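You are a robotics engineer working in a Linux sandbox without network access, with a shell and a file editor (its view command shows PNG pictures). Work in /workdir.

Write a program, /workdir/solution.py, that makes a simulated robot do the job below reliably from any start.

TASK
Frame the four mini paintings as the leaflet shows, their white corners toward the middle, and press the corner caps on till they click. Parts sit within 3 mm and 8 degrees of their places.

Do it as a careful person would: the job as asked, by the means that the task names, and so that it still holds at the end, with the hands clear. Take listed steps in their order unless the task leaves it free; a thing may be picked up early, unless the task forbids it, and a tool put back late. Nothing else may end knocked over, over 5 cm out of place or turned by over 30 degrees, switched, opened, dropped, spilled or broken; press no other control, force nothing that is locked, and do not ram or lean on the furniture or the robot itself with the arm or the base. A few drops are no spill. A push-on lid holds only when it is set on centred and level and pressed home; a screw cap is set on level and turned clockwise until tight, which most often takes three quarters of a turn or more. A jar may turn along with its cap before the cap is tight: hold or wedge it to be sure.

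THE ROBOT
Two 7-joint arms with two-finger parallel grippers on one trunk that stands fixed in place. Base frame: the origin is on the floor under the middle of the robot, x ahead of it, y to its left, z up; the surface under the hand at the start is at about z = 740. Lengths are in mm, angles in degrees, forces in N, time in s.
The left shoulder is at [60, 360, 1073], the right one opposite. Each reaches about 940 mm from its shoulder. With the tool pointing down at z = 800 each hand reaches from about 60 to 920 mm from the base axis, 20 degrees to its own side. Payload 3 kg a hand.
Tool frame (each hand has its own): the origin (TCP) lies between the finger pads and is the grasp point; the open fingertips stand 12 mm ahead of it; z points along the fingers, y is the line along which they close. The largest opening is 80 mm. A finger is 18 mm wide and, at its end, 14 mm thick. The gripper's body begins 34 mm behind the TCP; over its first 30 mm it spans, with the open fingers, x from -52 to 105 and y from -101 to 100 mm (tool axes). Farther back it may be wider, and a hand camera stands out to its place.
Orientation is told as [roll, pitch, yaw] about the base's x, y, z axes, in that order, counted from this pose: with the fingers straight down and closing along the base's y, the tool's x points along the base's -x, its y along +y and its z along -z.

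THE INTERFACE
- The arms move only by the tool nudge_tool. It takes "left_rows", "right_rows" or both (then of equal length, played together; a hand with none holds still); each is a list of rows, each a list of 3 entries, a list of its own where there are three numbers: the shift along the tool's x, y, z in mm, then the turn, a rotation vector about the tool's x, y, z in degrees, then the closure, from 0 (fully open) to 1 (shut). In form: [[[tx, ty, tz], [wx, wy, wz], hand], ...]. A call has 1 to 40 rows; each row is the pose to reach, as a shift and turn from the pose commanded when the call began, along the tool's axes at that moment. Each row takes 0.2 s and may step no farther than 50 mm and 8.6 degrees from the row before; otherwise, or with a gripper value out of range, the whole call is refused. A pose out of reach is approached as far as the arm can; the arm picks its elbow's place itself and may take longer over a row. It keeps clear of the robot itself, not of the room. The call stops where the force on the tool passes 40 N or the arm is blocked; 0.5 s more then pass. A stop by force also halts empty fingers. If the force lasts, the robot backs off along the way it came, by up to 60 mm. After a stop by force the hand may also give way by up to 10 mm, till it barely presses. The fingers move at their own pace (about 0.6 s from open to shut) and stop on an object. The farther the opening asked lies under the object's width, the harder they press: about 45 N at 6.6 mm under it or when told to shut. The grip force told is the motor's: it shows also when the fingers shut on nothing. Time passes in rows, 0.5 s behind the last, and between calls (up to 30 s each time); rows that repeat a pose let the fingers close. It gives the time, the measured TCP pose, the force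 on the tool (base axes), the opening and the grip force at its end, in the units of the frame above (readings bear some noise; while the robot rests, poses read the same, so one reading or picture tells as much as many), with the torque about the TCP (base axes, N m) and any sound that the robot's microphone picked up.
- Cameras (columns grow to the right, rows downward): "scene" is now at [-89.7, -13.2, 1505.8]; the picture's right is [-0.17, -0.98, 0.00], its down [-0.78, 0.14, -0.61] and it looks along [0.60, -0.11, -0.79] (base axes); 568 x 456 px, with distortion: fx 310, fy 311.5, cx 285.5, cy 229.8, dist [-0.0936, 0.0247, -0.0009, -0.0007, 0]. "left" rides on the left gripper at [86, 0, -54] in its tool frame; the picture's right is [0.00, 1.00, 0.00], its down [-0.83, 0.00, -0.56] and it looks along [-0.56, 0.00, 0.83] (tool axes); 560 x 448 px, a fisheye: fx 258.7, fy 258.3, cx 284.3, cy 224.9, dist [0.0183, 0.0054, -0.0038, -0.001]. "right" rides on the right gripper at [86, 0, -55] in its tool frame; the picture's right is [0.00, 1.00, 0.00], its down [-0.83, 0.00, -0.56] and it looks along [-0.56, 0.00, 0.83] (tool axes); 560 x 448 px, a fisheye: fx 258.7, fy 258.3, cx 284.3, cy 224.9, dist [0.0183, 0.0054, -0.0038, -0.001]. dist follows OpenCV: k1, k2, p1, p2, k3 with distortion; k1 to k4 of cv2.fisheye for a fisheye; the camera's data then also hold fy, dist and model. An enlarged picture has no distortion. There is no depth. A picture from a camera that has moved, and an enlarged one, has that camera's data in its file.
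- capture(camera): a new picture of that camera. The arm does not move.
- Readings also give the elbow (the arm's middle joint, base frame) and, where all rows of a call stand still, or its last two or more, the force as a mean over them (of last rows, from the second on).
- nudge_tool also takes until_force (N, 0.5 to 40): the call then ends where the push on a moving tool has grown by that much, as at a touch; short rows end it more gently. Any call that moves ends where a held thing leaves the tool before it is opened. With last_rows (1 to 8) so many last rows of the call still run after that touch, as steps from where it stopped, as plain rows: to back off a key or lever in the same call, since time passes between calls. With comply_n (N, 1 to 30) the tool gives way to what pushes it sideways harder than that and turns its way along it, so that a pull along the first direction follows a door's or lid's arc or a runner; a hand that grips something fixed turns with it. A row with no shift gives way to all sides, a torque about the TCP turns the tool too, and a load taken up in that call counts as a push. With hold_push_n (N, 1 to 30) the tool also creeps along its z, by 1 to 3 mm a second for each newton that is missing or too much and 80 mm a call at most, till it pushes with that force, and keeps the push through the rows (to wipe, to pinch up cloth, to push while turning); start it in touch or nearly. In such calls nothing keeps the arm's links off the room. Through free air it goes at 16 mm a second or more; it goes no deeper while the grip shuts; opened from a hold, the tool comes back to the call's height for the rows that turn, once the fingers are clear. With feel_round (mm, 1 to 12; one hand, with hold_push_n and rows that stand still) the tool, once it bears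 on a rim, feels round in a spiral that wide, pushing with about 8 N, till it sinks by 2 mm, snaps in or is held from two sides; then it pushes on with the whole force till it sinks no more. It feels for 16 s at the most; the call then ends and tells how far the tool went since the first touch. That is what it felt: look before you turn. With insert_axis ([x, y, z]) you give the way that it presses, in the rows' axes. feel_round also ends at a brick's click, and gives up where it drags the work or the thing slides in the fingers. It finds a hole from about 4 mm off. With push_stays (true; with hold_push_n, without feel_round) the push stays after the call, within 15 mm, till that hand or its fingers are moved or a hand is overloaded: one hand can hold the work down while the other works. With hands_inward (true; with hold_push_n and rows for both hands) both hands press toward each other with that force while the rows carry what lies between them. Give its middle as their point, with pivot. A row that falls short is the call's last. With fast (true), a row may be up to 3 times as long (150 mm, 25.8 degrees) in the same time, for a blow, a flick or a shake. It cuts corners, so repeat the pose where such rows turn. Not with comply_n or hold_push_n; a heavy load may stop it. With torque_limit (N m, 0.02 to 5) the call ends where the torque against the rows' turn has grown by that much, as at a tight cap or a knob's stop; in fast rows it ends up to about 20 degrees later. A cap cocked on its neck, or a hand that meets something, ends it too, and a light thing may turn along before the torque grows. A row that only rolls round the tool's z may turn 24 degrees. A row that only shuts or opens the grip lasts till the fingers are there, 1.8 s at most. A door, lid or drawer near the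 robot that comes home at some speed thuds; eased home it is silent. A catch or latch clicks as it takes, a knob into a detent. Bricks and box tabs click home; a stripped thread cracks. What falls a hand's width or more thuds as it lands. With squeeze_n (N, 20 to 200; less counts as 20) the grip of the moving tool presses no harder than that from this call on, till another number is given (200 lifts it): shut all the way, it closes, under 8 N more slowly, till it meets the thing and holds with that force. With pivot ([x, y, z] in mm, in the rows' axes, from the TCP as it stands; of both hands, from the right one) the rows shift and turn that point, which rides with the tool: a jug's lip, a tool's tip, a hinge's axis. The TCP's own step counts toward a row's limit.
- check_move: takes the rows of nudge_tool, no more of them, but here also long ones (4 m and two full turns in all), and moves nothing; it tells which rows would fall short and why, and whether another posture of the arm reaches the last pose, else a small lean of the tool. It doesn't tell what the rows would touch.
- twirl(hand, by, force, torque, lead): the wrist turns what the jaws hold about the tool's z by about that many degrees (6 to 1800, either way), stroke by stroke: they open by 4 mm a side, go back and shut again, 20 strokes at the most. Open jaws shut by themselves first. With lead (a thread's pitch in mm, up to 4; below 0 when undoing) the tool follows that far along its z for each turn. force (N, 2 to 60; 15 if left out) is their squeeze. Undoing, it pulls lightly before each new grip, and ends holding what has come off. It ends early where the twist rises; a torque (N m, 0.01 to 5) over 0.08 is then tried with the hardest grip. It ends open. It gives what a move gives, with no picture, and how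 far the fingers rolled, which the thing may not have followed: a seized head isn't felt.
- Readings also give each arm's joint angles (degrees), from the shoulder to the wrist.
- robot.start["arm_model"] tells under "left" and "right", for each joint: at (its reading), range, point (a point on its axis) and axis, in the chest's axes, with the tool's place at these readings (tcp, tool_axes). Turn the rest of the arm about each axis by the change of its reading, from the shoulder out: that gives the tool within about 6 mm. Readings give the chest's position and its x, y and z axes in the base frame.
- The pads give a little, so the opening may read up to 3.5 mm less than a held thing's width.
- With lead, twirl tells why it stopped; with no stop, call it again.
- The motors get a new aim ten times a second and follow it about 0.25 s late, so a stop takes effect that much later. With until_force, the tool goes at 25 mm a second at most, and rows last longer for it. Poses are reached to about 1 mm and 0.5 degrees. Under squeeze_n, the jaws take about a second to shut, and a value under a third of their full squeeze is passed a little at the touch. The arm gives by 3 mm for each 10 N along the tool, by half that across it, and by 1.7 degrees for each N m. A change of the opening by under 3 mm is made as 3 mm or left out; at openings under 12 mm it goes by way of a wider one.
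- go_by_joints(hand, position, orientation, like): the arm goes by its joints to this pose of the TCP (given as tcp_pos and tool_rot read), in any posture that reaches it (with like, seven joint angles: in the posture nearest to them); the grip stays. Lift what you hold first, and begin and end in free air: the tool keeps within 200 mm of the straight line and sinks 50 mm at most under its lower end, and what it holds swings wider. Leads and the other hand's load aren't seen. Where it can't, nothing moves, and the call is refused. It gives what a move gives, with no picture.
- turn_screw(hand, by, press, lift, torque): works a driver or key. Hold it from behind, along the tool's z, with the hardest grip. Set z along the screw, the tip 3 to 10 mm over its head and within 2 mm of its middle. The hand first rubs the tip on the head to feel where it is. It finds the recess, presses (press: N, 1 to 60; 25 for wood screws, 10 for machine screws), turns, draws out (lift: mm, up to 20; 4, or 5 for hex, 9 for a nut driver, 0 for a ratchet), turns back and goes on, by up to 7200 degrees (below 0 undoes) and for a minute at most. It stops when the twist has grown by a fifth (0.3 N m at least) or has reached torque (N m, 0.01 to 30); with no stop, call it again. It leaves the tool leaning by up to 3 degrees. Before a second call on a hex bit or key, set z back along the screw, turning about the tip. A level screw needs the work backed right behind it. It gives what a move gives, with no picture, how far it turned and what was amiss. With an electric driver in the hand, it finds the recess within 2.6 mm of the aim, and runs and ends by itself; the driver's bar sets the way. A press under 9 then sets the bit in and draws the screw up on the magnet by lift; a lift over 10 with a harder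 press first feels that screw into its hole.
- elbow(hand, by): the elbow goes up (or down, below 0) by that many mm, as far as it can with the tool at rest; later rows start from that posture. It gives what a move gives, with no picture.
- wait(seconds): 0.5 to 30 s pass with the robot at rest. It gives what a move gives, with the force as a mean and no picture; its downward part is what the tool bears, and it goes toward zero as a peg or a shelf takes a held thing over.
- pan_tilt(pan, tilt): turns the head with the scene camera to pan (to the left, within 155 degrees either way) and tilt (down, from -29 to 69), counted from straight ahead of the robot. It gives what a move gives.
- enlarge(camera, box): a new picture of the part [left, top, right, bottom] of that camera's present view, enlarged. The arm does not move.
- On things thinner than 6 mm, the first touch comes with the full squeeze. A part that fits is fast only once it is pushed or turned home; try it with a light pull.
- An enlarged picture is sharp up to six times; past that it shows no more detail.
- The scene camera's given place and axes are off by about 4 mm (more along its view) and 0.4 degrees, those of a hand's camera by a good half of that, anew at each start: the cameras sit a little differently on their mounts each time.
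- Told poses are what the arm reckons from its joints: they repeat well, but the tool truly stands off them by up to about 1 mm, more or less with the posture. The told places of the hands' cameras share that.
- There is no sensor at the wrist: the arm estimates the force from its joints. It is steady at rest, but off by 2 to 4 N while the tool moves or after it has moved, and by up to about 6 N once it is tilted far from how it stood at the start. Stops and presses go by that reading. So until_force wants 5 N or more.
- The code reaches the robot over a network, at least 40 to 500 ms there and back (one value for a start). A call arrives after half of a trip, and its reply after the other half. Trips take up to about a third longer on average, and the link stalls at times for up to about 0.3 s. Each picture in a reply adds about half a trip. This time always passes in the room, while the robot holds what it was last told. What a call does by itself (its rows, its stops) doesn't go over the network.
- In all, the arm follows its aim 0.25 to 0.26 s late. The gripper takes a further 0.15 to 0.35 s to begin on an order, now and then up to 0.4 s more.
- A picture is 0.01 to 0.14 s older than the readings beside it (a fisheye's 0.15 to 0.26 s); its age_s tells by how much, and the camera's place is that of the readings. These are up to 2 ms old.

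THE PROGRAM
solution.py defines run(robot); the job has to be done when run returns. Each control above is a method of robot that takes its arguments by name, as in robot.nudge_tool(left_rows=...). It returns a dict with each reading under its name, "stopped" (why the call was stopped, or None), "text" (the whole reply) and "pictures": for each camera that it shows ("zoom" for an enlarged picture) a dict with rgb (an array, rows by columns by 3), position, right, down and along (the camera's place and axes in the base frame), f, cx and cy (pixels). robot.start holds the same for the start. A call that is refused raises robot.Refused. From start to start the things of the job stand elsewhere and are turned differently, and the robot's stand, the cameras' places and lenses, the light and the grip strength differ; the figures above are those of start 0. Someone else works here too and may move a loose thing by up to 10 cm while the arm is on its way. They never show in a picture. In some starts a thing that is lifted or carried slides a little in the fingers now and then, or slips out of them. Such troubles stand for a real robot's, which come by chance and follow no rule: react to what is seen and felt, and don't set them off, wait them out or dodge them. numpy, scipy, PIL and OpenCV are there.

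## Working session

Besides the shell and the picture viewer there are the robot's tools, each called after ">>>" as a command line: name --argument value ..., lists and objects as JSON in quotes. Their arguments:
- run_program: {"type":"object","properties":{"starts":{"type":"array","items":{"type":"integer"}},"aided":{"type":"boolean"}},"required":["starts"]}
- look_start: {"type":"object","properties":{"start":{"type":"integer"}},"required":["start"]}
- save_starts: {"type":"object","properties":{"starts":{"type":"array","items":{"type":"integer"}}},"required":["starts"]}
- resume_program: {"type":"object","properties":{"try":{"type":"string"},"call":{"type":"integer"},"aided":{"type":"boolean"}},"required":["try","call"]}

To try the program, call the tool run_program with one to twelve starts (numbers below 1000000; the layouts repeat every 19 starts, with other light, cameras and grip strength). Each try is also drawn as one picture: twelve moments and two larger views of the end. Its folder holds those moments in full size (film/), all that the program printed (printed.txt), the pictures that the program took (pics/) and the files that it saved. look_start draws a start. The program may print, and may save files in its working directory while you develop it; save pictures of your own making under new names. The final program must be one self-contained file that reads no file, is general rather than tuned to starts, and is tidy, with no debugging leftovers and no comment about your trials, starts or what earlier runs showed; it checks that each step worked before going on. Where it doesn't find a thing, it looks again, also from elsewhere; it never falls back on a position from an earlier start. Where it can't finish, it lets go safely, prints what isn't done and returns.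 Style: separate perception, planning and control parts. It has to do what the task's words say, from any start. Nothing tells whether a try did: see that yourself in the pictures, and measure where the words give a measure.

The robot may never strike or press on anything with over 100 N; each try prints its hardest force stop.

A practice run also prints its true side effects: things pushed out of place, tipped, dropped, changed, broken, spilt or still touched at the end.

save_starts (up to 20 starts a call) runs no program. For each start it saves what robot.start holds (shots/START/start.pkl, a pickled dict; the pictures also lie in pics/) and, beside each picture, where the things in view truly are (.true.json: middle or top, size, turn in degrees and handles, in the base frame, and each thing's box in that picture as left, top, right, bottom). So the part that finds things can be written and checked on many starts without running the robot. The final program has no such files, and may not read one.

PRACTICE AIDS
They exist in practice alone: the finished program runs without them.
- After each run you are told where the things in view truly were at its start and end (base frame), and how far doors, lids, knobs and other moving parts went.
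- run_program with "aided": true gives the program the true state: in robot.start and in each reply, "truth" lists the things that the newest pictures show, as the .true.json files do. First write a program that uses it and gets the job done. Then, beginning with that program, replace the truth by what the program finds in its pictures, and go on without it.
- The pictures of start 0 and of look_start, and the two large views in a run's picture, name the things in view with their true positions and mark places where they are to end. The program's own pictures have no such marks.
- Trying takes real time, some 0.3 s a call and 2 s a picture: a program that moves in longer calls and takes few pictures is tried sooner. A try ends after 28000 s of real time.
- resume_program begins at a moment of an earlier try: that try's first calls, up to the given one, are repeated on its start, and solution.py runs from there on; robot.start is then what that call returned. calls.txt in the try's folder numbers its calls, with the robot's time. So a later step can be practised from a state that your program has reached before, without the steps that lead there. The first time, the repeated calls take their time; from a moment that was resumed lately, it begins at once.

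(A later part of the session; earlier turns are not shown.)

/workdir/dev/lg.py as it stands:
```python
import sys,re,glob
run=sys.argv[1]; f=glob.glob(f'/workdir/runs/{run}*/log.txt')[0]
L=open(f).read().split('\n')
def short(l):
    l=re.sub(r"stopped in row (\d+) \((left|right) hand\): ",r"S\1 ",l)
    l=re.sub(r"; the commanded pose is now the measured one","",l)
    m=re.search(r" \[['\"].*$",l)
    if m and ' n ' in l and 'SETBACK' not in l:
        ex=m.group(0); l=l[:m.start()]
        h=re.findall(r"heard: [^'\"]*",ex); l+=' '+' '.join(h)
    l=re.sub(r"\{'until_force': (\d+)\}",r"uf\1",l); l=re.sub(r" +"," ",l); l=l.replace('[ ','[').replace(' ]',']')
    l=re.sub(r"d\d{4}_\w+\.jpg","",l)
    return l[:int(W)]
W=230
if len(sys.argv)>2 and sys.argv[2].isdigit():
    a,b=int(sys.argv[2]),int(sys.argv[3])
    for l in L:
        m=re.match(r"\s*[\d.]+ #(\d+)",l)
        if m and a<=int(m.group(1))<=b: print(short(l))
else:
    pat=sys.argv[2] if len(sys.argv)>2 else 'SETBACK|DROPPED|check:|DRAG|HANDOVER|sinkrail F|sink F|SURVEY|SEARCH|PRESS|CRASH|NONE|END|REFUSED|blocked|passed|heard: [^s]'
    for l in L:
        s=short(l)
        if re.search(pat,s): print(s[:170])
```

```bash
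cd /workdir; wc -l src/*.py; cat src/i_job.py
```

```text
   206 src/a_geometry.py
    85 src/c_robot.py
   272 src/d_picture.py
   190 src/e_kit.py
   653 src/f_find.py
   437 src/g_plan.py
   184 src/h_control.py
   493 src/i_job.py
  2520 total


# ======================================================================================
# Control: the job
# ======================================================================================

class Unfinished(Exception):
    """The job cannot go on."""


class Job:
    SURVEY_POINTS = ((-110, 150), (70, 150), (70, 380), (-110, 380))
    LOOK_HEIGHTS = (70, 28, 28, 28)
    SPREAD_STROKE = (20, 40, 58, 63, 66, 68, 69.3, 69.3, 69.3, 67, 63, 50, 25, 0)
    MOST_STEPS = 100

    def __init__(self, robot):
        self.robot = robot
        self.hands = [Hand(robot, side) for side in ('left', 'right')]
        self.scene = Scene(find_board_roughly(Picture(robot.start['pictures']['scene']))[0])
        self.planner = Planner(self.scene, self.hands)
        self.survey_distances = iter((300, 250, 340, 280, 230, 320))
        self.falls, self.tight_places = [], []

    # ---------------------------------------------------------------------------------- moving about

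    def travel(self, hand, goal, *then):
        """Bring a hand to a pose, if it can also go on from there through the poses in then."""
        other = self.planner.other(hand)
        if not other.parked and not other.load:
            self.park(other)
        if not self.follow_route(hand, goal, *then):
            hand.reach.failed.append(goal)
            raise Setback('no way there')

    def follow_route(self, hand, goal, *then):
        for path in itertools.islice(self.planner.routes(hand, goal), 4):
            if hand.can_follow([*path, *then]):
                hand.go(*path)
                hand.raise_elbow()
                return True
        return False

    def park(self, hand):
        if not any(self.follow_route(hand, goal) for goal in self.planner.parking(hand)):
            raise Setback('no way to the side')
        hand.parked = True

    def rise(self, hand, height):
        """Lift a hand straight up, slowly at first."""
        start = hand.here()
        hand.go(*[raised(start, step) for step in (3, 8, 16) if step < height], raised(start, height), pace=25)

    def recover(self):
        """After a setback, find out what the hands still hold and bring them clear of the table."""
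        for hand in self.hands:
            if hand.parked:
                continue
            hand.glide([hand.here()] * 5)
            if hand.load and hand.gap < 4:
                self.falls.append((hand, np.array([*hand.load.part.frame[:2, 3], self.scene.board[2, 3] + 20])))
                self.scene.parts.remove(hand.load.part)
                hand.load = None
            elif hand.load and not hand.holds_load():
                hand.load.width, hand.load.tries = hand.gap, MOST_TRIES
            lowest = apply(hand.aim, hand.body().corners())[:, 2].min() - self.scene.board[2, 3]
            if lowest < CRUISE_HEIGHT - 10:
                hand.glide(dense([hand.aim, raised(hand.aim, CRUISE_HEIGHT - lowest)], 10))

    # ---------------------------------------------------------------------------------- looking

    def view(self, hand, point, distance, earlier=()):
        """Bring a hand's camera to look at a point, from another side than in the earlier pictures."""
        hand.opening = 80.0
        for _ in range(3):
            cost, tool = self.planner.view(hand, point, distance, earlier)
            try:
                if np.isfinite(cost):
                    return self.travel(hand, tool)
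            except Setback:
                self.recover()
        raise Setback('no view')

    def best_viewer(self, point, distance):
        return min(self.hands, key=lambda hand: self.planner.view(hand, point, distance)[0] + hand.parked)

    def look_round(self, hand, distance):
        """Pictures of a hand's half of the table. The first ones also serve to calibrate its camera."""
        taken = []
        for x, y in self.SURVEY_POINTS:
            try:
                self.view(hand, apply(self.scene.board, (x, y * hand.outward, 5)), distance)
            except Setback:
                continue
            if not hand.calibrated:
                hand.calibrate()
            taken.append((hand.look(), hand.mount))
        for picture, mount in taken:
            picture.frame = picture.frame @ inverse(mount) @ hand.mount
        return [picture for picture, _ in taken]

    def survey(self, distance):
        """Look over the table with both hands, and find the board, the leaflet and all loose parts anew."""
        scene = self.scene
        pictures = {hand: self.look_round(hand, distance) for hand in self.hands}
        views = [picture for hand in self.hands for picture in pictures[hand]]
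        scene.parts = [part for part in scene.parts if part.place is not None]
        board = register(views, scene.surveyed_board, scene.lying()) if views else scene.board
        if support(BOARD, board, views, scene.lying())[0] < 0.3:
            return self.overview()
        scene.move_board(board, surveyed=True)
        for hand in self.hands:
            if pictures[hand]:
                hand.grey = np.median([board_grey(picture, board) for picture in pictures[hand]], axis=0)
            for picture in pictures[hand]:
                picture.grey = hand.grey
        leaflet = find_leaflet(views, board)
        if leaflet is not None:
            scene.leaflet = leaflet_boxes().moved(inverse(board) @ leaflet)
        scene.parts += find_parts(views, scene, scene.spots())

    def overview(self):
        """Look for the board with the head's camera, with the hands out of its way."""
        self.withdraw()
        found = []
        for pan in (-20, 20, 0):
            self.robot.pan_tilt(pan=pan, tilt=52)
            found.append(find_board_roughly(Picture(self.robot.capture(camera='scene')['pictures']['scene'])))
        self.scene.move_board(max(found, key=lambda entry: entry[1])[0], surveyed=True)

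    def anchor(self, picture):
        """Make the scene agree with where a picture shows the board."""
        scene = self.scene
        board = fit(BOARD, scene.surveyed_board, [picture], (1.5, 1.5, 0.6, 0.01, 0.01, 0.15), (4, 2.5, 1.2), scene.lying())
        if support(BOARD, board, [picture], scene.lying())[0] > 0.3:
            scene.move_board(board)

    def search_near(self, hand, point):
        """Look for the missing parts round a point, first from where the hand is and then from several sides."""
        scene, pictures, missing = self.scene, [], len(self.scene.missing())
        for distance, least in ((None, 0.55), (240, 0.5), (200, 0.4), (200, 0.0)):
            if distance:
                self.view(hand, point, distance, pictures[1:])
            pictures.append(hand.look())
            self.anchor(pictures[-1])
            scene.parts += [part for part in find_parts(pictures, scene, scene.spots(point)) if scene.belief(part) > least]
            if len(scene.missing()) < missing:
                break

    def inspect(self, hand, part, pictures):
        """Take a close picture of a loose part, add it to the hand's pictures, and settle the part's pose by them.

        If the first one leaves a doubt, another is taken from a different side.
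        """
        if not pictures:
            self.anchor(hand.look())
        pictures.append(hand.look(part.kind.box.grown(14).moved(part.frame).corners()))
        seen = examine(part, pictures, self.scene)
        if seen.score < clear_score(part.kind):
            hand.reach.failed.append(hand.pose)
            self.scene.refute(part)
            self.recover()
            self.search_near(hand, part.frame[:3, 3])
            raise Setback('the part is not where it was')
        part.frame = seen.frame
        if seen.score < SURE_SCORE and len(pictures) == 1:
            self.view(hand, part.frame[:3, 3], 150, pictures)
            self.inspect(hand, part, pictures)

    # ---------------------------------------------------------------------------------- taking a part

    def choose(self, parts):
        """The loose part to deal with next: one that lies well, near the hand at work."""
        def trouble(part):
            distance = min(np.linalg.norm(part.frame[:2, 3] - hand.pose[:2, 3]) + 400 * hand.parked for hand in self.hands)
            off = self.scene.overhang(part) > -5
            return 2 * part.setbacks + (off or tilt(part.frame) > 5) - (part.detours > 0) + distance / 1000

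        return min(parts, key=trouble)

    def fetch(self, part):
        """Go to a loose part, looking at it on the way down, and take it."""
        def hidden(hand, tool):
            return not part.kind.slender and self.planner.hidden(hand, tool, part.frame[:3, 3]) > 0.3

        move, pictures = self.planner.first_move(part), {hand: [] for hand in self.hands}
        if move is None or self.scene.place_under(part) or hidden(move.hand, raised(move.hold.tool, self.LOOK_HEIGHTS[0])):
            hand = move.hand if move else self.best_viewer(part.frame[:3, 3], 150)
            self.view(hand, part.frame[:3, 3], 150)
            self.inspect(hand, part, pictures[hand])
            if self.scene.place_under(part):
                return self.confirm(hand, part, *self.scene.place_under(part))
            move = self.planner.first_move(part)
        for height in self.LOOK_HEIGHTS:
            if move is None:
                break
            hand = move.hand
            hand.opening = move.hold.opening
            self.travel(hand, raised(move.hold.tool, height), move.hold.tool)
            if not (pictures[hand] and hidden(hand, hand.pose)):
                self.inspect(hand, part, pictures[hand])
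            if self.scene.place_under(part):
                self.rise(hand, 85 - height)
                return self.confirm(hand, part, *self.scene.place_under(part))
            move = self.planner.first_move(part)
            if move and move.hand is hand and height < 40 and in_line(move.hold.tool, hand.pose):
                return self.drag(move, part) if move.dragged else self.take(hand, part, move.hold)
        raise Setback('no good hold')

    def take(self, hand, part, hold):
        hand.opening = hold.opening
        hand.align(raised(hold.tool, 24))
        if hand.lower(hold.tool, 8) < 2.5:
            miss = (inverse(hold.tool) @ hand.pose)[:3, 3] * (1, 0, 1)
            if hand.grip(Load(part, hold.grip @ shift(*miss), hold.width)):
                return self.rise(hand, 30)
            hand.set_opening(hold.opening)
        hand.reach.failed.append(hold.tool)
        raise Setback('the jaws did not get the part')

    def drag(self, move, part):
        """Draw a part over the table under the tips of the shut fingers."""
        hand, pull = move.hand, (move.target - part.frame)[:3, 3]
        hand.align(raised(move.hold.tool, 10))
        if abs(hand.lower(raised(move.hold.tool, -5), 6) - 5) > 4:
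            raise Setback('the fingers did not come down on the part')
        start = hand.pose
        hand.rub(np.outer([0, 0, *np.linspace(0, 1, 12), 1], pull), 6)
        part.frame = shift(*(hand.pose - start)[:2, 3]) @ part.frame
        part.detours += 1
        self.rise(hand, 45)

    # ---------------------------------------------------------------------------------- bringing it somewhere

    def deliver(self, hand):
        """Make one move with the part that a hand holds."""
        move = self.planner.next_move(hand)
        if move is None:
            raise Unfinished(f'there is nowhere to put a {hand.load.part.kind.name}')
        if move.place is not None:
            self.fit_in(move)
        elif move.takeover is not None:
            self.hand_over(move)
        else:
            self.set_down(move)

    def check_grip(self, hand, pictures):
        load = hand.load
        grip, score = measure_grip(load.part.kind, hand.pose, load.grip, pictures)
        if score > 0.3:
            load.grip, load.part.frame = grip, hand.pose @ inverse(grip)

    def set_down(self, move):
        """Put the held part on a free spot. If it keeps touching too early, it hangs lower in the jaws than it seemed."""
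        hand, load, part = move.hand, move.hand.load, move.hand.load.part
        tool = move.target @ load.grip
        self.travel(hand, raised(tool, 22), tool)
        load.tries += 1
        if hand.lower(raised(tool, -1), 6) > 3 + 3 * load.tries:
            hand.reach.failed.append(tool)
            raise Setback('the spot is not free')
        hand.release(move.opening)
        part.frame = at_rest(part.kind, part.frame, self.scene.board)
        part.detours += 1
        self.rise(hand, 45)

    def hand_over(self, move):
        giver, taker, load = move.hand, self.planner.other(move.hand), move.hand.load
        kind, hold = load.part.kind, move.takeover
        self.travel(giver, move.target @ load.grip)
        taker.opening = hold.opening
        tool = load.part.frame @ hold.grip
        self.travel(taker, tool @ shift(z=-60), tool)
        screens = (HAND + finger_boxes(giver.gap)).moved(giver.pose)
        frame = fit(kind.shape, load.part.frame, [taker.look()], (3, 3, 3, 2, 2, 2), (6, 4, 2, 1), screens)
        tool = frame @ hold.grip
        taker.align(tool @ shift(z=-25))
        taker.lower(tool, 8)
        if apart(taker.pose, tool)[0] > 3 or not taker.grip(Load(load.part, hold.grip, hold.width)):
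            load.part.held = True
            taker.set_opening(hold.opening)
            taker.go(taker.aim @ shift(z=-60), pace=15)
            taker.reach.failed.append(tool)
            raise Setback('the other hand did not get the part')
        giver.release(move.opening)
        load.part.held = True
        giver.go(giver.aim @ shift(z=-15), giver.aim @ shift(z=-70), pace=20)
        self.park(giver)

    def sight_place(self, hand, end):
        """Measure the held part and the board in the same pictures. Returns where the part has to go."""
        kind, scene = hand.load.part.kind, self.scene
        if kind.slender:
            focus = apply(hand.pose, grid([0, 95], [-25, 25], [0, 40]))
        else:
            focus = (kind.box.grown(6).moved(hand.load.part.frame) + kind.box.grown(10).moved(scene.board @ end)).corners()
        pictures = [hand.look(), hand.look(focus)]
        self.check_grip(hand, pictures)
        occluders = scene.lying().grown(0.5) + hand.load.part.solids.grown(1)
        scene.move_board(fit(BOARD, scene.surveyed_board, pictures, (2, 2, 1, 0.01, 0.01, 0.2), (4, 2.5, 1.2), occluders))
        board = fit(BOARD, scene.board, pictures, (1, 1, 1, 0.3, 0.3, 0.1), (2, 1.2, 1), occluders)
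        if kind is CAP or kind.slender:
            near = pictures[0].eye if kind.slender else hand.pose[:3, 3]
            tips = [board @ shift(x, y, top) for x, y, top in PINS if top == POST_TOP]
            tip = min(tips, key=lambda tip: np.linalg.norm(tip[:3, 3] - near))
            picture = hand.look(Boxes(tip, (12, 12, 6)).corners()) if kind.slender else pictures[1]
            post, score = find_post(tip, [picture], hand.load.part.solids)
            board = post @ inverse(tip) @ board if score > 0.45 else board
        return board @ end

    def fit_in(self, move):
        """Set the held part on its place, let go, and see that it sits there."""
        hand, load = move.hand, move.hand.load
        part, kind = load.part, load.part.kind
        end, planned = inverse(self.scene.board) @ move.target, move.target @ load.grip
        outward = unit((move.target - self.scene.board)[:3, 3] * (1, 1, 0))
        self.travel(hand, shift(*-26 * outward * kind.slender) @ raised(planned, kind.lead + 14), planned)
        load.tries += 1
        target = self.sight_place(hand, end)
        tool = target @ load.grip
        if not in_line(tool, planned, 6, 6) or abs(tool - planned)[2, 3] > 5:
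            return
        if kind.slender:
            hand.go(raised(tool, kind.lead + 14), pace=15)
        hand.align(raised(tool, kind.lead + 3))
        hand.clicks = 0
        if kind.slender:
            sunk = self.sink_rail(hand, move.place, tool, outward)
        else:
            sunk = self.sink(hand, tool, 5.5 if kind is CAP else 3.0) or hand.clicks
        if not sunk:
            return self.rise(hand, (raised(tool, kind.lead + 14) - hand.pose)[2, 3])
        target = shift(*(hand.pose - tool)[:2, 3]) @ target
        if kind is CAP:
            self.press_cap(hand)
        if kind.slender:
            self.release_rail(hand, outward, move.opening)
        else:
            hand.release(move.opening)
        if kind is CAP and hand.clicks:
            self.scene.seat(part, move.place)
        self.rise(hand, 60)
        if part.place is None:
            self.confirm(hand, part, move.place, target)

    def sink(self, hand, tool, slack, beyond=4.0):
        """Lower the held part over its pins, feeling for them if need be. Returns whether it got to within slack."""
        if hand.lower(raised(tool, -beyond), 7) - beyond < slack:
            return True
        hand.feel_round(3)
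        if (hand.pose - tool)[2, 3] < slack:
            return True
        return hand.lower(raised(hand.aim, (tool - hand.aim)[2, 3] - beyond), 7) - beyond < slack

    def sink_rail(self, hand, place, tool, outward):
        """Thread a rail on its posts, and lean it outward on them as it goes down, so that the laps clear each other.

        A short rail that still stops on the long ones is put aside until their ends have been spread.
        """
        if not self.sink(hand, raised(tool, 14.5), 3.0, 0.0):
            return False
        hand.lean(outward)
        hand.lower(raised(hand.aim, (tool - hand.aim)[2, 3] - 4), 11)
        sunk = (hand.pose - tool)[2, 3] < 4.5
        if not sunk and hand.load.part.kind is SHORT_RAIL:
            hand.load.tries = MOST_TRIES
            self.tight_places.append(place)
        return sunk

    def release_rail(self, hand, outward, opening):
        """Let go of a rail while it leans outward on both posts, and then bring both fingers clear of it."""
        hand.lean(outward)
        middle = hand.here()
        hand.release(opening)
        hand.align(middle)

    def spread(self, place):
        """Push the long rails' ends outward with the shut fingers, to make room for a short rail at a place."""
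        hand, tool = self.planner.spreading(place, max(self.SPREAD_STROKE))
        hand.opening = 0.0
        self.travel(hand, raised(tool, 45), tool)
        hand.align(raised(tool, 28))
        if hand.lower(tool, 8) < 3:
            hand.glide([tool @ shift(side * step) for side in (1, -1) for step in self.SPREAD_STROKE])
        self.rise(hand, 45)

    def press_cap(self, hand):
        """Push the held cap down until it has clicked."""
        hand.press(14, 20)
        if not hand.clicks:
            hand.press(22, 30)

    def confirm(self, hand, part, place, target):
        """See whether a part that was let go sits on its place. It is pressed if it stands proud or has yet to click."""
        kind = part.kind
        for pressed in (False, True):
            pictures = [hand.look(kind.box.grown(10).moved(target).corners())] + [hand.look() for _ in range(kind.slender)]
            seen = find_seated(part, target, pictures, self.scene)
            proud = (apply(seen.frame, kind.box.corners()) - apply(target, kind.box.corners()))[:, 2].max()
            there = seen.score > (SURE_SCORE if kind is CAP else 0.45) and in_line(seen.frame, target, 3.5, 30)
            if there and (pressed and abs(proud) < 1.5 if kind is CAP else proud < 2.8):
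                return self.scene.seat(part, place)
            if pressed or not there:
                break
            if self.press_home(hand, seen) and kind is CAP:
                return self.scene.seat(part, place)
        part.frame = seen.frame
        raise Setback('the part does not sit on its place')

    def press_home(self, hand, part):
        """Press twice on the highest part of a part's top with the shut fingers. Returns whether it clicked."""
        start, kind = hand.aim, part.kind
        tops = apply(part.frame, grid([-0.5, 0.5] if kind.slender else [0], [0], [1]) * kind.half)
        tool = pose(swing(start[:3, 2], -EZ) @ start[:3, :3], tops[np.argmax(tops[:, 2])] + 12 * EZ)
        hand.opening, hand.clicks = 0.0, 0
        hand.go(raised(tool, 40))
        hand.align(raised(tool, 8))
        for depth in (kind.lead + 24, 20):
            hand.press(depth, 30 if kind is CAP else 15)
        hand.go(raised(tool, 40), start)
        return hand.clicks > 0

    # ---------------------------------------------------------------------------------- the whole

    def advance(self):
        """Take the next step: bring a held part somewhere, fetch a loose one, or look for one."""
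        holder = next((hand for hand in self.hands if hand.load), None)
        if holder:
            self.deliver(holder)
        elif self.falls:
            self.search_near(*self.falls.pop())
        elif self.tight_places:
            self.spread(self.tight_places.pop())
        elif self.scene.due():
            part = self.choose(self.scene.due())
            if part.setbacks > 12:
                raise Unfinished(f'a {part.kind.name} cannot be taken')
            part.setbacks += 1
            self.fetch(part)
            part.setbacks -= 1
        else:
            distance = next(self.survey_distances, None)
            if distance is None:
                raise Unfinished('a part cannot be found')
            self.survey(distance)

    def assemble(self):
        for _ in range(self.MOST_STEPS):
            if not self.scene.step():
                return
            try:
                self.advance()
            except (Setback, self.robot.Refused):
                self.recover()
        raise Unfinished('too many tries failed')

    def let_go(self, hand):
        """Put down whatever a hand still holds: on a free spot or, failing that, right below it."""
        for _ in range(3):
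            move = hand.load and self.planner.putting_away(hand)
            try:
                if move:
                    self.set_down(move)
            except Setback:
                self.recover()
        if hand.load:
            floor = raised(hand.aim, (self.scene.board - hand.aim)[2, 3] - 20)
            hand.glide(dense([hand.aim, floor], 10)[:40], until_force=6)
            hand.release(hand.gap + 10)
            self.recover()

    def withdraw(self):
        """Bring both hands off to the sides, as far as they can get there."""
        for hand in self.hands * 2:
            try:
                if not hand.parked:
                    self.park(hand)
            except Setback:
                self.recover()

    def do(self):
        try:
            self.assemble()
        except Unfinished as reason:
            for hand in self.hands:
                self.let_go(hand)
            left = [f'{len(self.scene.free_places(kind))} x {kind.name}' for kind in KINDS if self.scene.free_places(kind)]
            print(f'Not finished: {reason}. Not fitted: {", ".join(left)}.')
        self.withdraw()


def run(robot):
    Job(robot).do()
```

```bash
cd /workdir; ls runs | tail -14; ls runs/024_start131* | head -20; python3 dev/lg.py 024_start131 | cut -c1-150 | head -90
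```

```text
023_start121
023_start122
024_start119
024_start123
024_start125
024_start126
024_start127
024_start128
024_start129
024_start131
024_start132
024_start133
024_start136
024_start137
calls.txt
d0040_ex.jpg
d0059_ex.jpg
d0062_ex.jpg
d0067_ex.jpg
d0070_ex.jpg
d0079_sight.jpg
d0089_sight.jpg
d0100_sight.jpg
d0116_ex.jpg
d0119_ex.jpg
d0129_sight.jpg
d0140_sight.jpg
d0151_sight.jpg
d0167_ex.jpg
d0170_ex.jpg
d0178_sight.jpg
d0182_sight.jpg
d0193_sight.jpg
d0209_ex.jpg
 0.0 #0 SURVEY (300,)
 84.2 #50 SETBACK the part has slipped ['set_down', 'travel', 'follow_route', 'go', 'check_load']
 85.9 #51 SEARCH NEAR
 101.7 #62 first NONE
 101.7 #62 SETBACK no good hold ['assemble', 'advance', 'fetch']
 143.2 #84 sink False [2.6 1.9 12.8]
 169.7 #95 sink False [-0.8 -3.5 13.2]
 196.3 #106 sink False [-0.5 -3. 12.6]
 245.8 #135 sink False [1.3 2.2 12.9]
 272.6 #146 sink False [0.5 4.4 12.1]
 299.2 #157 sink False [1.7 1.9 12.7]
 349.5 #188 sink False [0.4 0.9 11.1]
 375.8 #199 sink False [0.6 -3.4 12.3]
 393.0 #214 SEARCH NEAR
 393.0 #215 SETBACK the part is not where it was ['advance', 'fetch', 'inspect']
 436.8 #237 sink False [3.8 -0.9 13.7]
 461.1 #246 sink False [-0.3 -3.6 14.1]
 487.7 #257 sink False [3.8 -0.6 14.1]
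 536.7 #285 sink False [3.2 -0.3 14.1]
 563.3 #296 sink False [0.2 -3.6 14.8]
 589.8 #307 sink False [3.9 0.3 14.1]
 638.6 #334 sink False [3. 0.8 13.2]
 664.0 #344 sink False [3.3 -0.8 13.1]
 690.3 #355 sink False [3.4 -0.9 13.8]
 740.5 #384 sink False [3.7 -0.2 13.1]
 767.1 #395 sink False [-0.1 -3.3 12.9]
 793.6 #406 sink False [3.3 0.4 13.3]
 843.6 #434 sink False [-0.7 3.9 11.9]
 868.0 #443 sink False [-0.4 3.3 13.3]
 894.5 #454 sink False [3.2 -0.8 14.]
 942.6 #481 sink False [-0.3 3.4 12.6]
 969.3 #492 sink False [0.9 -3.1 13.4]
1127.2 #601 PRESS HOME
1136.6 #608 SETBACK the part does not sit on its place ['advance', 'deliver', 'fit_in', 'confirm']
1140.7 #614 PRESS HOME
1151.7 #622 SETBACK the part does not sit on its place ['advance', 'fetch', 'confirm']
1155.6 #628 PRESS HOME
1166.9 #636 SETBACK the part does not sit on its place ['advance', 'fetch', 'confirm']
1170.4 #642 PRESS HOME
1179.7 #648 SETBACK the part does not sit on its place ['advance', 'fetch', 'confirm']
1223.0 #673 sink False [0.6 -0.2 5.4]
1242.0 #682 sink False [-2.2 0.4 3.3]
1263.8 #693 sink False [-1.7 1.9 3.4]
1390.0 #789 sink False [0.1 -1.5 4.1]
1412.6 #800 sink False [-2.5 -1. 3.7]
1440.5 #811 PRESS HOME
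1448.7 #817 SETBACK the part does not sit on its place ['advance', 'deliver', 'fit_in', 'confirm']
1480.3 #842 sink False [0.4 -1.1 3.4]
1507.5 #856 PRESS HOME
1515.7 #862 SETBACK the part does not sit on its place ['advance', 'deliver', 'fit_in', 'confirm']
1532.8 #875 SETBACK the jaws did not get the part ['advance', 'fetch', 'take']
1574.4 #903 PRESS HOME
1584.7 #911 SETBACK the part does not sit on its place ['advance', 'deliver', 'fit_in', 'confirm']
1617.7 #933 END cpu 99 maxrss 234
```

```bash
cd /workdir; cat src/g_plan.py
```

```text
# ======================================================================================
# Planning: grips, reach, where a part goes next, and the way there
# ======================================================================================

# A hold is a way to have a part between the jaws: the tool's pose in the part's frame (grip) and in the
# room (tool), the part's width there, the opening to come with, and a cost. Costs of about 1 are mild.
HOLD = np.dtype([('grip', float, (4, 4)), ('tool', float, (4, 4)), ('width', float), ('opening', float),
                 ('cost', float)])
# The gap between a finger and the part, the margin round the finger, and the cost of having no more room.
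ROOMS = ((10.0, 5.0, 0.0), (6.0, 4.0, 0.15), (3.5, 2.5, 0.5), (1.75, 1.5, 1.2), (1.75, 0.3, 2.0), (1.0, 0.2, 3.5))
CRUISE_HEIGHT = 62.0
DRAG_LENGTH = 28.0
DETOUR_COST = 3.5
QUARTER_TURN_COST = 5.5
MOST_TRIES = 3


def as_holds(entries):
    return np.array(entries, HOLD).view(np.recarray)


def joined(holds):
    return np.concatenate(holds).view(np.recarray)


def box_holds(kind, middle, half, axis):
    """The holds across one axis of a box within a part."""
    holds, width = [], 2 * half[axis]
    for side, angle in itertools.product((-1, 1), range(0, 360, 10)):
        closing = side * np.eye(3)[axis]
        rotation = axes(rot(closing * angle) @ np.eye(3)[axis - 1], closing)
        across, along = rotation[:, 0], rotation[:, 2]
        spare = max(3.5, np.abs(across) @ half - 9)
        for offset in np.linspace(-spare, spare, 3 if spare < 8 else 5 if spare < 40 else 11):
            entry = np.min((half + offset * across * np.sign(along)) / np.maximum(np.abs(along), 1e-6))
            for depth, cost in ((4.3, 1.8), (8, 0.9), (11, 0.1), (14, 0.0))[0 if kind.slender and angle % 90 == 0 else 1:]:
                grip = pose(rotation, middle + offset * across + (depth - 12 - entry) * along)
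                cost += (np.linalg.norm(middle + offset * across) / (4 + 0.6 * kind.half[0])) ** 2
                holds.append((grip, grip, width, width, cost))
    holds = as_holds(holds)
    return holds[(finger_boxes(width + 0.2).grown((1.5, 0, 0)) + HAND.grown(3)).fit_at(holds.grip, kind.solids)]


def cap_holds():
    """The holds across a cap. They cost the more, the less of its wall lies between the pads."""
    holds, wall = [], np.outer(np.linspace(-6.75, 4.35, 12), EZ)
    for side, angle, across, along in grid([-1, 1], range(0, 360, 5), range(-6, 7, 3), np.arange(4.75, 11, 1.5)):
        grip = pose(axes(rot(EY * angle) @ EX, side * EY)) @ shift(-across, 0, -along)
        x, _, z = apply(inverse(grip), wall).T
        covered = np.mean((np.abs(x) < 8) & (z < 10))
        if covered > 0.45:
            holds.append((grip, grip, CAP.size[1], CAP.size[1], 2 * (1 - covered) ** 2 + (across / 7) ** 2))
    return as_holds(holds)


@cache
def holds_of(kind):
    """All the holds of a kind of part."""
    if kind is CAP:
        return cap_holds()
    if not kind.slender:
        return joined([box_holds(kind, np.zeros(3), kind.half, axis) for axis in range(3)])
    return joined([box_holds(kind, np.zeros(3), kind.half - LAP_LENGTH * EX, axis) for axis in (1, 2)])


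def loose_cap_holds(holds, cap):
    """Holds that start askew or aside of a cap, which the closing jaws then turn or sweep into line."""
    lying, middle = abs(tilt(cap) - 90) < 45, shift(*cap[:3, 3])
    found = []
    for skew, aside in [(s, 0) for s in ((-20, -10, 10, 20) if lying else (-5, 5))] + [(0, a) for a in (-28, -14, 14, 28)]:
        found.append(holds.copy())
        found[-1].tool = middle @ turn(EZ, skew) @ inverse(middle) @ holds.tool @ shift(y=aside)
        found[-1].opening += lying * abs(skew) / 4 + 2 * abs(aside)
        found[-1].cost += lying * (skew / 15) ** 2 + abs(aside) / 14
    return found


def pitch_of(tools):
    """How far each tool leans about its closing axis; above zero its camera's side is raised."""
    return np.degrees(np.arctan2(tools[..., 2, 0], -tools[..., 2, 2]))


def roll_of(tools):
    """How far each tool's closing axis is off the level."""
    return np.abs(angle_between(tools[..., :3, 1], EZ) - 90)


def in_line(tools, tool, distance=8.0, angle=9.0):
    """Which of the tool poses lie straight over or under another one, and are turned as it is."""
    return ((np.linalg.norm(tools[..., :2, 3] - tool[:2, 3], axis=-1) < distance)
            & (np.sum(tools[..., :3, :3] * tool[:3, :3], axis=(-2, -1)) > 1 + 2 * np.cos(np.radians(angle))))


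def leaning_tools(yaws, pitches):
    """Tool poses at the origin, for each yaw and pitch."""
    return poses(rot(np.outer(yaws, EZ))[:, None] @ TOOL_DOWN @ rot(np.outer(pitches, EY)), np.zeros(3))


def room_for(tools, widths, spans, obstacles, rooms=ROOMS):
    """For each tool pose, the cost of the room that the hand has there and the opening that fits it.

    The jaws have to open wider than span, and to close down to width.
    """
    costs, openings = np.full(len(tools), np.inf), np.zeros(len(tools))
    clear = HAND.fit_at(tools, obstacles)
    for width, span in set(zip(widths, spans)):
        rows = np.nonzero(clear & (widths == width) & (spans == span))[0]
        for gap, margin, cost in rooms[::-1]:
            opening = min(80.0, span + 2 * gap)
            fingers = finger_boxes(width, opening).grown((0.6 * margin, margin, 1.5))
            rows = rows[fingers.fit_at(tools[rows], obstacles)]
            costs[rows], openings[rows] = cost, opening
    rows = np.nonzero(np.isfinite(costs))[0]
    for margin, cost in ((12.0, 0.8), (5.0, 1.2), (2.5, 2.5)):
        rows = rows[~HAND.grown(margin).fit_at(tools[rows], obstacles)]
        costs[rows] += cost
    return costs, openings


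def cheapest(costs, finish, chunk, limit=None):
    """The cheapest move that finish(rows) gives. It adds the costs that take long to work out, to a chunk at a time."""
    order = np.argsort(costs)[:np.isfinite(costs).sum()][:limit]
    best = None
    for first in range(0, len(order), chunk):
        if best and best.cost < costs[order[first]] + 0.6:
            break
        best = better(best, finish(order[first:first + chunk]))
    return best


def better(*moves):
    return min((move for move in moves if move and np.isfinite(move.cost)), key=lambda move: move.cost, default=None)


class Reach:
    """What tool poses cost one arm."""

    def __init__(self, kinematics):
        self.kinematics = kinematics
        self.known, self.failed = {}, []

    def joints(self, tools):
        """Roughly the joint angles for each tool pose; not numbers where it is out of reach."""
        cells = np.rint(np.hstack([tools[:, :3, 3] / 12, tools[:, :3, 1] / 0.08, tools[:, :3, 2] / 0.08]))
        keys = [cell.tobytes() for cell in cells.astype(np.int16)]
        new = {key: tool for key, tool in zip(keys, tools) if key not in self.known}
        if new:
            joints, reached = self.kinematics.solve(list(new.values()))
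            self.known.update(zip(new, np.where(reached[:, None], joints, np.nan)))
        return np.array([self.known[key] for key in keys]).reshape(-1, 7)

    def strain(self, tools, wrist):
        """The cost of each tool pose, coming from the last joint's angle wrist.

        Besides the joints' limits, it shuns an elbow that leans back to where the cameras have not looked.
        """
        joints = self.joints(tools)
        middle = (self.kinematics.low[6] + self.kinematics.high[6]) / 2
        limits = ((joints[:, 1], 70, 90), (joints[:, 1], 2, -9), (np.abs(joints[:, 2]), 12, 40),
                  (joints[:, 3], 155, 166), (joints[:, 3], 65, 45), (np.abs(joints[:, 4]), 60, 115),
                  (joints[:, 5], 15, -8), (np.abs(joints[:, 6] - middle), 110, 132))
        costs = sum(np.maximum((angles - easy) / (hard - easy), 0) ** 2 for angles, easy, hard in limits)
        costs += np.abs(joints[:, 6] - wrist) / 300
        for tool in self.failed:
            costs += 3.0 * in_line(tools, tool, 15, 17)
        return np.nan_to_num(costs, nan=np.inf)


@dataclass
class Move:
    """What a hand does with a part: it brings it to target and opens to opening.

    There the part is fitted to its place, or taken over by the other hand, or else set down.
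    A part that is dragged is not gripped at all.
    """

    cost: float
    hand: object
    hold: np.record
    target: np.ndarray
    opening: float
    place: np.ndarray = None
    takeover: np.record = None
    dragged: bool = False


class Planner:
    """Chooses poses and paths for the hands from what is known of the scene. It moves nothing."""

    def __init__(self, scene, hands):
        self.scene, self.hands = scene, hands
        self.bases = sum((arm_base_boxes(hand.kinematics.shoulder) for hand in hands), Boxes())

    def other(self, hand):
        return self.hands[1 - self.hands.index(hand)]

    def obstacles(self, without=None):
        """What a hand at work must keep clear of, also when it is lifted from there."""
        return self.scene.obstacles(without) + self.bases + self.bases.moved(shift(z=-85))

    def holds_on(self, part):
        """The holds on a loose part that a hand has room for, with their openings."""
        spins = part.kind.symmetries[:(len(part.kind.symmetries) + 1) // 2]
        holds = joined([holds_of(part.kind)] * len(spins))
        holds.tool = part.frame @ np.repeat(spins, len(holds) // len(spins), axis=0) @ holds.grip
        pitch, roll = pitch_of(holds.tool), roll_of(holds.tool)
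        holds.cost += (pitch / 60) ** 2 + (roll / (6 if part.kind is CAP else 25)) ** 2
        holds = holds[(pitch > -32) & (pitch < 62) & (roll < (8 if part.kind is CAP else 30))]
        if part.kind is CAP and self.scene.overhang(part) > 0:
            holds = joined([holds, *loose_cap_holds(holds, part.frame)])
        costs, holds.opening = room_for(holds.tool, holds.width, holds.opening, self.obstacles(part))
        holds.cost += costs
        return holds[np.isfinite(costs)]

    def within_reach(self, hand, holds, part):
        """The holds that a hand can get to, with what that costs it."""
        sideways = apply(inverse(self.scene.board), part.frame[:3, 3])[1]
        holds = holds[np.argsort(holds.cost)[:6000]]
        holds.cost += hand.reach.strain(holds.tool, hand.joints[6]) + 0.5 * hand.parked
        holds.cost += np.maximum(-hand.outward * sideways - 250, 0) / 50 + 0.7 * ~in_line(holds.tool, hand.pose)
        return holds[np.isfinite(holds.cost)]

    def first_move(self, part):
        """The best way to bring a loose part nearer to its place, or None."""
        holds = self.holds_on(part)
        choices = [(hand, self.within_reach(hand, holds, part)) for hand in self.hands]
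        best = self.best_use(part, choices, part.kind in self.scene.step())
        if part.kind.slender and lies_flat(part.frame) and self.scene.overhang(part) > 0:
            best = better(best, *[self.dragging(hand, part) for hand in self.hands])
        return best

    def dragging(self, hand, part):
        """The best move that draws a rail away from the board's edge, under the tips of the shut fingers.

        This suits a rail on its side; one that stands on its narrow face tends to tip and jam.
        """
        middle = part.frame[:3, 3]
        pull = DRAG_LENGTH * off_board_direction(self.scene.board, part.frame)
        tools = shift(*middle + EZ * (np.abs(part.frame[2, :3]) @ part.kind.half + 12)) @ leaning_tools(
            heading(part.frame) + np.array([90, 270]), [0])
        holds = self.within_reach(hand, as_holds([(inverse(part.frame) @ tool, tool, 0, 0, 0) for tool in tools]), part)
        obstacles, body = self.obstacles(part), HAND.grown(5)
        holds = holds[body.fit_at(holds.tool, obstacles) & body.fit_at(shift(*pull) @ holds.tool, obstacles)]
        if not len(holds) or part.solids.moved(shift(*pull + 5 * EZ)).touching(obstacles).any():
            return None
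        hold = holds[np.argmin(holds.cost)]
        turns_left = np.rint(tilt(part.frame) / 90)
        cost = hold.cost + DETOUR_COST * (1 + part.detours) + QUARTER_TURN_COST * turns_left + (1 if turns_left == 1 else 5)
        return Move(cost, hand, hold, shift(*pull) @ part.frame, 0.0, dragged=True)

    @staticmethod
    def present_hold(hand):
        return as_holds([(hand.load.grip, hand.pose, hand.load.width, hand.load.width, 0.0)])

    def next_move(self, hand):
        """The best thing to do with the part that a hand holds, or None. A grip that keeps failing is given up."""
        may_fit = hand.load.part.kind in self.scene.step() and hand.load.tries < MOST_TRIES
        return self.best_use(hand.load.part, [(hand, self.present_hold(hand))], may_fit)

    def putting_away(self, hand):
        return self.setting_down(hand, hand.load.part, self.present_hold(hand))

    def best_use(self, part, choices, may_fit):
        best = better(*[self.fitting(hand, part, holds) for hand, holds in choices if may_fit])
        if best is None or best.cost > DETOUR_COST + 1:
            best = better(best, *[self.setting_down(hand, part, holds) for hand, holds in choices])
            if part.kind.slender:
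                best = better(best, *[self.handing_over(hand, part, holds[tilt(holds.grip) < 120])
                                      for hand, holds in choices])
        return best

    def fitting(self, hand, part, holds):
        """The best move straight to a free place."""
        kind, obstacles = part.kind, self.obstacles(part)
        ends = [(place, place @ spin) for place in self.scene.free_places(kind)
                for spin in kind.symmetries[::1 + (kind is CAP)]]
        targets = self.scene.board @ np.array([end for _, end in ends])
        pitch = pitch_of(holds.grip)
        unseen = np.maximum(inverse(holds.grip)[:, 0, 3] + kind.half[0] - 95, 0)
        suitable = ((roll_of(holds.grip) < 6) & (pitch > -27) & (pitch < 33)
                    & (np.linalg.norm(holds.grip[:, :2, 3], axis=1) < 33))
        costs = np.where(suitable, holds.cost + (pitch / 22) ** 2 + unseen / 30, np.inf)

        def finish(rows):
            i, j = grid(rows, range(len(targets))).astype(int).T
            tools = targets[j] @ holds.grip[i]
            wrists = np.repeat(hand.reach.joints(holds.tool[rows])[:, 6], len(targets))
            totals = costs[i] + hand.reach.strain(tools, np.nan_to_num(wrists))
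            totals += np.linalg.norm((tools - holds.tool[i])[:, :3, 3], axis=1) / 1000
            near = np.nonzero(totals < totals.min() + 2)[0]
            if not len(near):
                return None
            widths = holds.width[i[near]]
            room, openings = room_for(tools[near], widths, widths, obstacles, ROOMS[1:5])
            best = np.argmin(totals[near] + 0.3 * room)
            k = near[best]
            return Move(totals[k] + 0.3 * room[best], hand, holds[i[k]], targets[j[k]], openings[best], ends[j[k]][0])

        return cheapest(costs, finish, 30)

    def setting_down(self, hand, part, holds):
        """The best move to a free spot of the board, where the part ends as near upright as the hold allows."""
        kind, board, obstacles = part.kind, self.scene.board, self.obstacles(part)
        pitches = np.arange(-25, 56, 5)
        leans = leaning_tools([0], pitches)
        attitudes = leans @ inverse(holds.grip)[:, None]
        ups = attitudes[..., 2, :3]
        heights = np.abs(ups) @ kind.half
        lowest = apply_each(leans, (HAND.grown(4) + finger_boxes(0).grown(1.8)).corners())[..., 2].min(1)
        heights = np.maximum(heights, attitudes[..., 2, 3] - lowest)
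        rest = kind.half[np.argmax(np.abs(ups), axis=-1)]
        turns_left = np.rint(tilt(attitudes) / 90)
        costs = (holds.cost[:, None] + DETOUR_COST * (1 + part.detours) + (heights - rest) / 2 + (pitches / 60) ** 2
                 + (QUARTER_TURN_COST + DETOUR_COST * part.detours) * turns_left)
        aslant = np.abs(ups).max(-1) < np.cos(np.radians(np.where(turns_left > 0, 17, 27)))
        costs[(heights > rest + 8) | (rest > 26) | aslant] = np.inf
        spots = board @ poses(rot(np.outer(np.arange(0, 360, 30), EZ))[:, None],
                              grid(np.arange(-140, 121, 26), np.arange(-320, 321, 32), [0]))
        awkward = np.linalg.norm(spots[:, :2, 3] - part.frame[:2, 3], axis=1) / 600
        for arm in self.hands:
            distance = np.linalg.norm(spots[:, :2, 3] - arm.kinematics.shoulder[:2], axis=1)
            awkward += np.minimum(np.maximum(np.abs(distance - 550) - 130, 0) / 100, 1.0)

        def finish(rows):
            i, j = np.unravel_index(rows[0], costs.shape)
            resting = pose(attitudes[i, j, :3, :3], heights[i, j] * EZ)
            patch = Boxes(shift(z=21), (*(np.abs(resting[:2, :3]) @ kind.half + 22), 20))
            on_board = off_board(apply_each(inverse(board) @ spots, patch.grown(-12).corners())).max((1, 2)) < 0
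            free = np.nonzero(on_board)[0][patch.fit_at(spots[on_board], obstacles)]
            cramped = awkward[free] + 0.8 * ~patch.grown((20, 20, 0)).fit_at(spots[free], obstacles)
            if turns_left[i, j]:
                cramped += 2.0 * ~patch.grown((105, 15, 0)).fit_at(spots[free], obstacles)
            free, cramped = free[np.argsort(cramped)[:240]], np.sort(cramped)[:240]
            tools = spots[free] @ resting @ holds.grip[i]
            widths = np.full(len(free), holds.width[i])
            room, openings = room_for(tools, widths, widths, obstacles, ROOMS[1:3])
            wrist = np.nan_to_num(hand.reach.joints(holds.tool[[i]])[0, 6])
            totals = costs[i, j] + cramped + room + hand.reach.strain(tools, wrist)
            if not len(free):
                return None
            k = np.argmin(totals)
            return Move(totals[k], hand, holds[i], spots[free[k]] @ resting, openings[k])

        return cheapest(costs.ravel(), finish, 1, 16)

    def handing_over(self, hand, part, holds):
        """The best move that lets the other hand take a rail over from a quarter turn round it."""
        taker, obstacles = self.other(hand), self.obstacles(part)
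        square = holds_of(part.kind)[np.abs(holds_of(part.kind).grip[:, 0, 2]) < 0.05]
        square.opening = square.width + 24
        square.cost += (QUARTER_TURN_COST * np.rint(2 - tilt(square.grip) / 90)
                        + DETOUR_COST * (np.abs(square.grip[:, 0, 3]) > 33))
        middle = (hand.kinematics.shoulder + taker.kinematics.shoulder) / 2
        meetings = poses(rot(np.outer(np.arange(0, 360, 20), EZ))[:, None],
                         grid([400, 480, 560], [-70, 0, 70], [170, 270]) + (*middle[:2], self.scene.board[2, 3]))

        def finish(rows):
            hold = holds[rows[0]]
            giver = (HAND + finger_boxes(hold.width, hold.width + 24)).grown(5).moved(hold.grip)
            options = square[np.abs(square.grip[:, :3, 2] @ hold.grip[:3, 2]) < 0.2]
            body = HAND + finger_boxes(18, 48)
            options = options[body.fit_at(options.grip, giver) & body.fit_at(options.grip @ shift(z=-40), giver)]
            moves = []
            for option in options[np.argsort(options.cost)[:6]]:
                targets = meetings @ pose(swing(hold.grip[:3, 2] + option.grip[:3, 2], -EZ))
                targets = targets[(targets @ hold.grip)[:, 1, 2] * hand.outward < -0.45]
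                totals = hold.cost + option.cost + DETOUR_COST + np.zeros(len(targets))
                for arm, tools in ((hand, targets @ hold.grip), (taker, targets @ option.grip)):
                    totals += arm.reach.strain(tools, arm.joints[6])
                    totals[~HAND.grown(30).fit_at(tools, obstacles)] = np.inf
                if len(targets):
                    moves.append(Move(totals.min(), hand, hold, targets[np.argmin(totals)], hold.width + 24,
                                      takeover=option))
            return better(*moves)

        far_out = np.maximum(1 - np.abs(holds.grip[:, 0, 3]) / (0.6 * part.kind.half[0]), 0)
        return cheapest(np.where(np.abs(holds.grip[:, 0, 2]) < 0.4, holds.cost + 6 * far_out, np.inf), finish, 1, 30)

    def spreading(self, place, stroke):
        """The best hand and tool pose for moving the shut fingers along a short rail's place, that far either way."""
        tools = self.scene.board @ raised(place, 4) @ leaning_tools([0, 180], [0])
        clear = np.all([HAND.grown(4).fit_at(tools @ shift(x), self.obstacles()) for x in (-stroke, stroke)], axis=0)
        costs = np.array([hand.reach.strain(tools, hand.joints[6]) + hand.parked + 100 * ~clear for hand in self.hands])
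        i, j = np.unravel_index(np.argmin(costs), costs.shape)
        return self.hands[i], tools[j]

    def hidden(self, hand, tool, point):
        """How much of what lies round a point the board and the frame hide from the camera of a hand at tool."""
        ring = point + 6 * rot(np.outer(np.arange(0, 360, 45), EZ)) @ EX
        return self.scene.fixed().hide((tool @ hand.mount)[:3, 3], ring).mean()

    def view(self, hand, point, distance, earlier=()):
        """The cost and the tool pose of a view of a point from above, from that distance and unlike earlier pictures."""
        pitches, offsets = np.array([0, 15, 30]), distance * grid([-0.25, 0, 0.25], [-0.25, 0, 0.25], [0])
        tools = leaning_tools(np.arange(0, 360, 20), pitches)
        sighted = apply(hand.mount, distance * EZ)
        tools = poses(tools[:, None, :3, :3], (point - tools[:, :3, :3] @ sighted)[:, None] + offsets)
        costs = (hand.reach.strain(tools, hand.joints[6]) + np.abs(pitch_of(tools) - 15) / 50
                 + np.resize(2 * np.linalg.norm(offsets, axis=1) / distance, len(tools)))
        for picture in earlier:
            costs += 3 * np.maximum(1 - angle_between((tools @ hand.mount)[:, :3, 3] - point, picture.eye - point) / 40, 0)
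        costs[~(HAND + finger_boxes(80)).grown(15).fit_at(tools, self.obstacles())] = np.inf
        return min(((costs[k] + 5 * self.hidden(hand, tools[k], point), tools[k]) for k in np.argsort(costs)[:100]),
                   key=lambda entry: entry[0])

    def parking(self, hand):
        """Tool poses off to the hand's own side, with the elbow ahead of the shoulder, the best first."""
        spot = apply(self.scene.board, (0, 510 * hand.outward, 320))
        spot[0] = hand.kinematics.shoulder[0] + 540
        tools = pose(None, spot) @ leaning_tools(np.arange(0, 360, 30), [0])
        middle = (hand.kinematics.low[6] + hand.kinematics.high[6]) / 2
        return tools[np.argsort(hand.reach.strain(tools, (2 * hand.joints[6] + middle) / 3))[:3]]

    def routes(self, hand, goal):
        """Paths on which a hand and its load get to a pose without touching anything, the plainest first."""
        other = self.other(hand)
        obstacles = self.scene.obstacles() + self.bases + other.body().moved(other.pose)
        body = hand.body()
        joints = hand.kinematics.solve(goal)[0][0]
        shares = np.linspace(0, 1, 3 + int(np.abs(joints - hand.joints).max() / 20))
        plain = hand.kinematics.forward(hand.joints + shares[:, None] * (joints - hand.joints))[0]
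        plain[0], plain[-1] = hand.aim, goal
        under = plain[:, 2, 3] - apply_each(plain, body.corners())[..., 2].min(1)
        plain[:, 2, 3] = np.maximum(hand.aim[2, 3] + shares * (goal - hand.aim)[2, 3],
                                    self.scene.board[2, 3] + CRUISE_HEIGHT + under)
        distance, angle = apart(hand.aim, goal)
        paths = [[goal]] if distance < 70 and angle < 30 else []
        for detour in ((0, 0, 0), (0, 0, 50), (-80, 0, 30), (80, 0, 30), (-160, 0, 60), (0, 100 * hand.outward, 90)):
            paths.append([plain[0], *(shift(*detour) @ plain[1:-1]), plain[-1], goal])
        for margin in (12, 1):
            for path in paths:
                steps = np.array(dense([hand.aim, *path], 20))
                ends = np.minimum(*[np.linalg.norm(steps[:, :2, 3] - end[:2, 3], axis=1) for end in (hand.aim, goal)])
                if body.grown(margin).fit_at(steps[ends > 30], obstacles).all() and HAND.fit_at(steps, obstacles).all():
                    yield path
```

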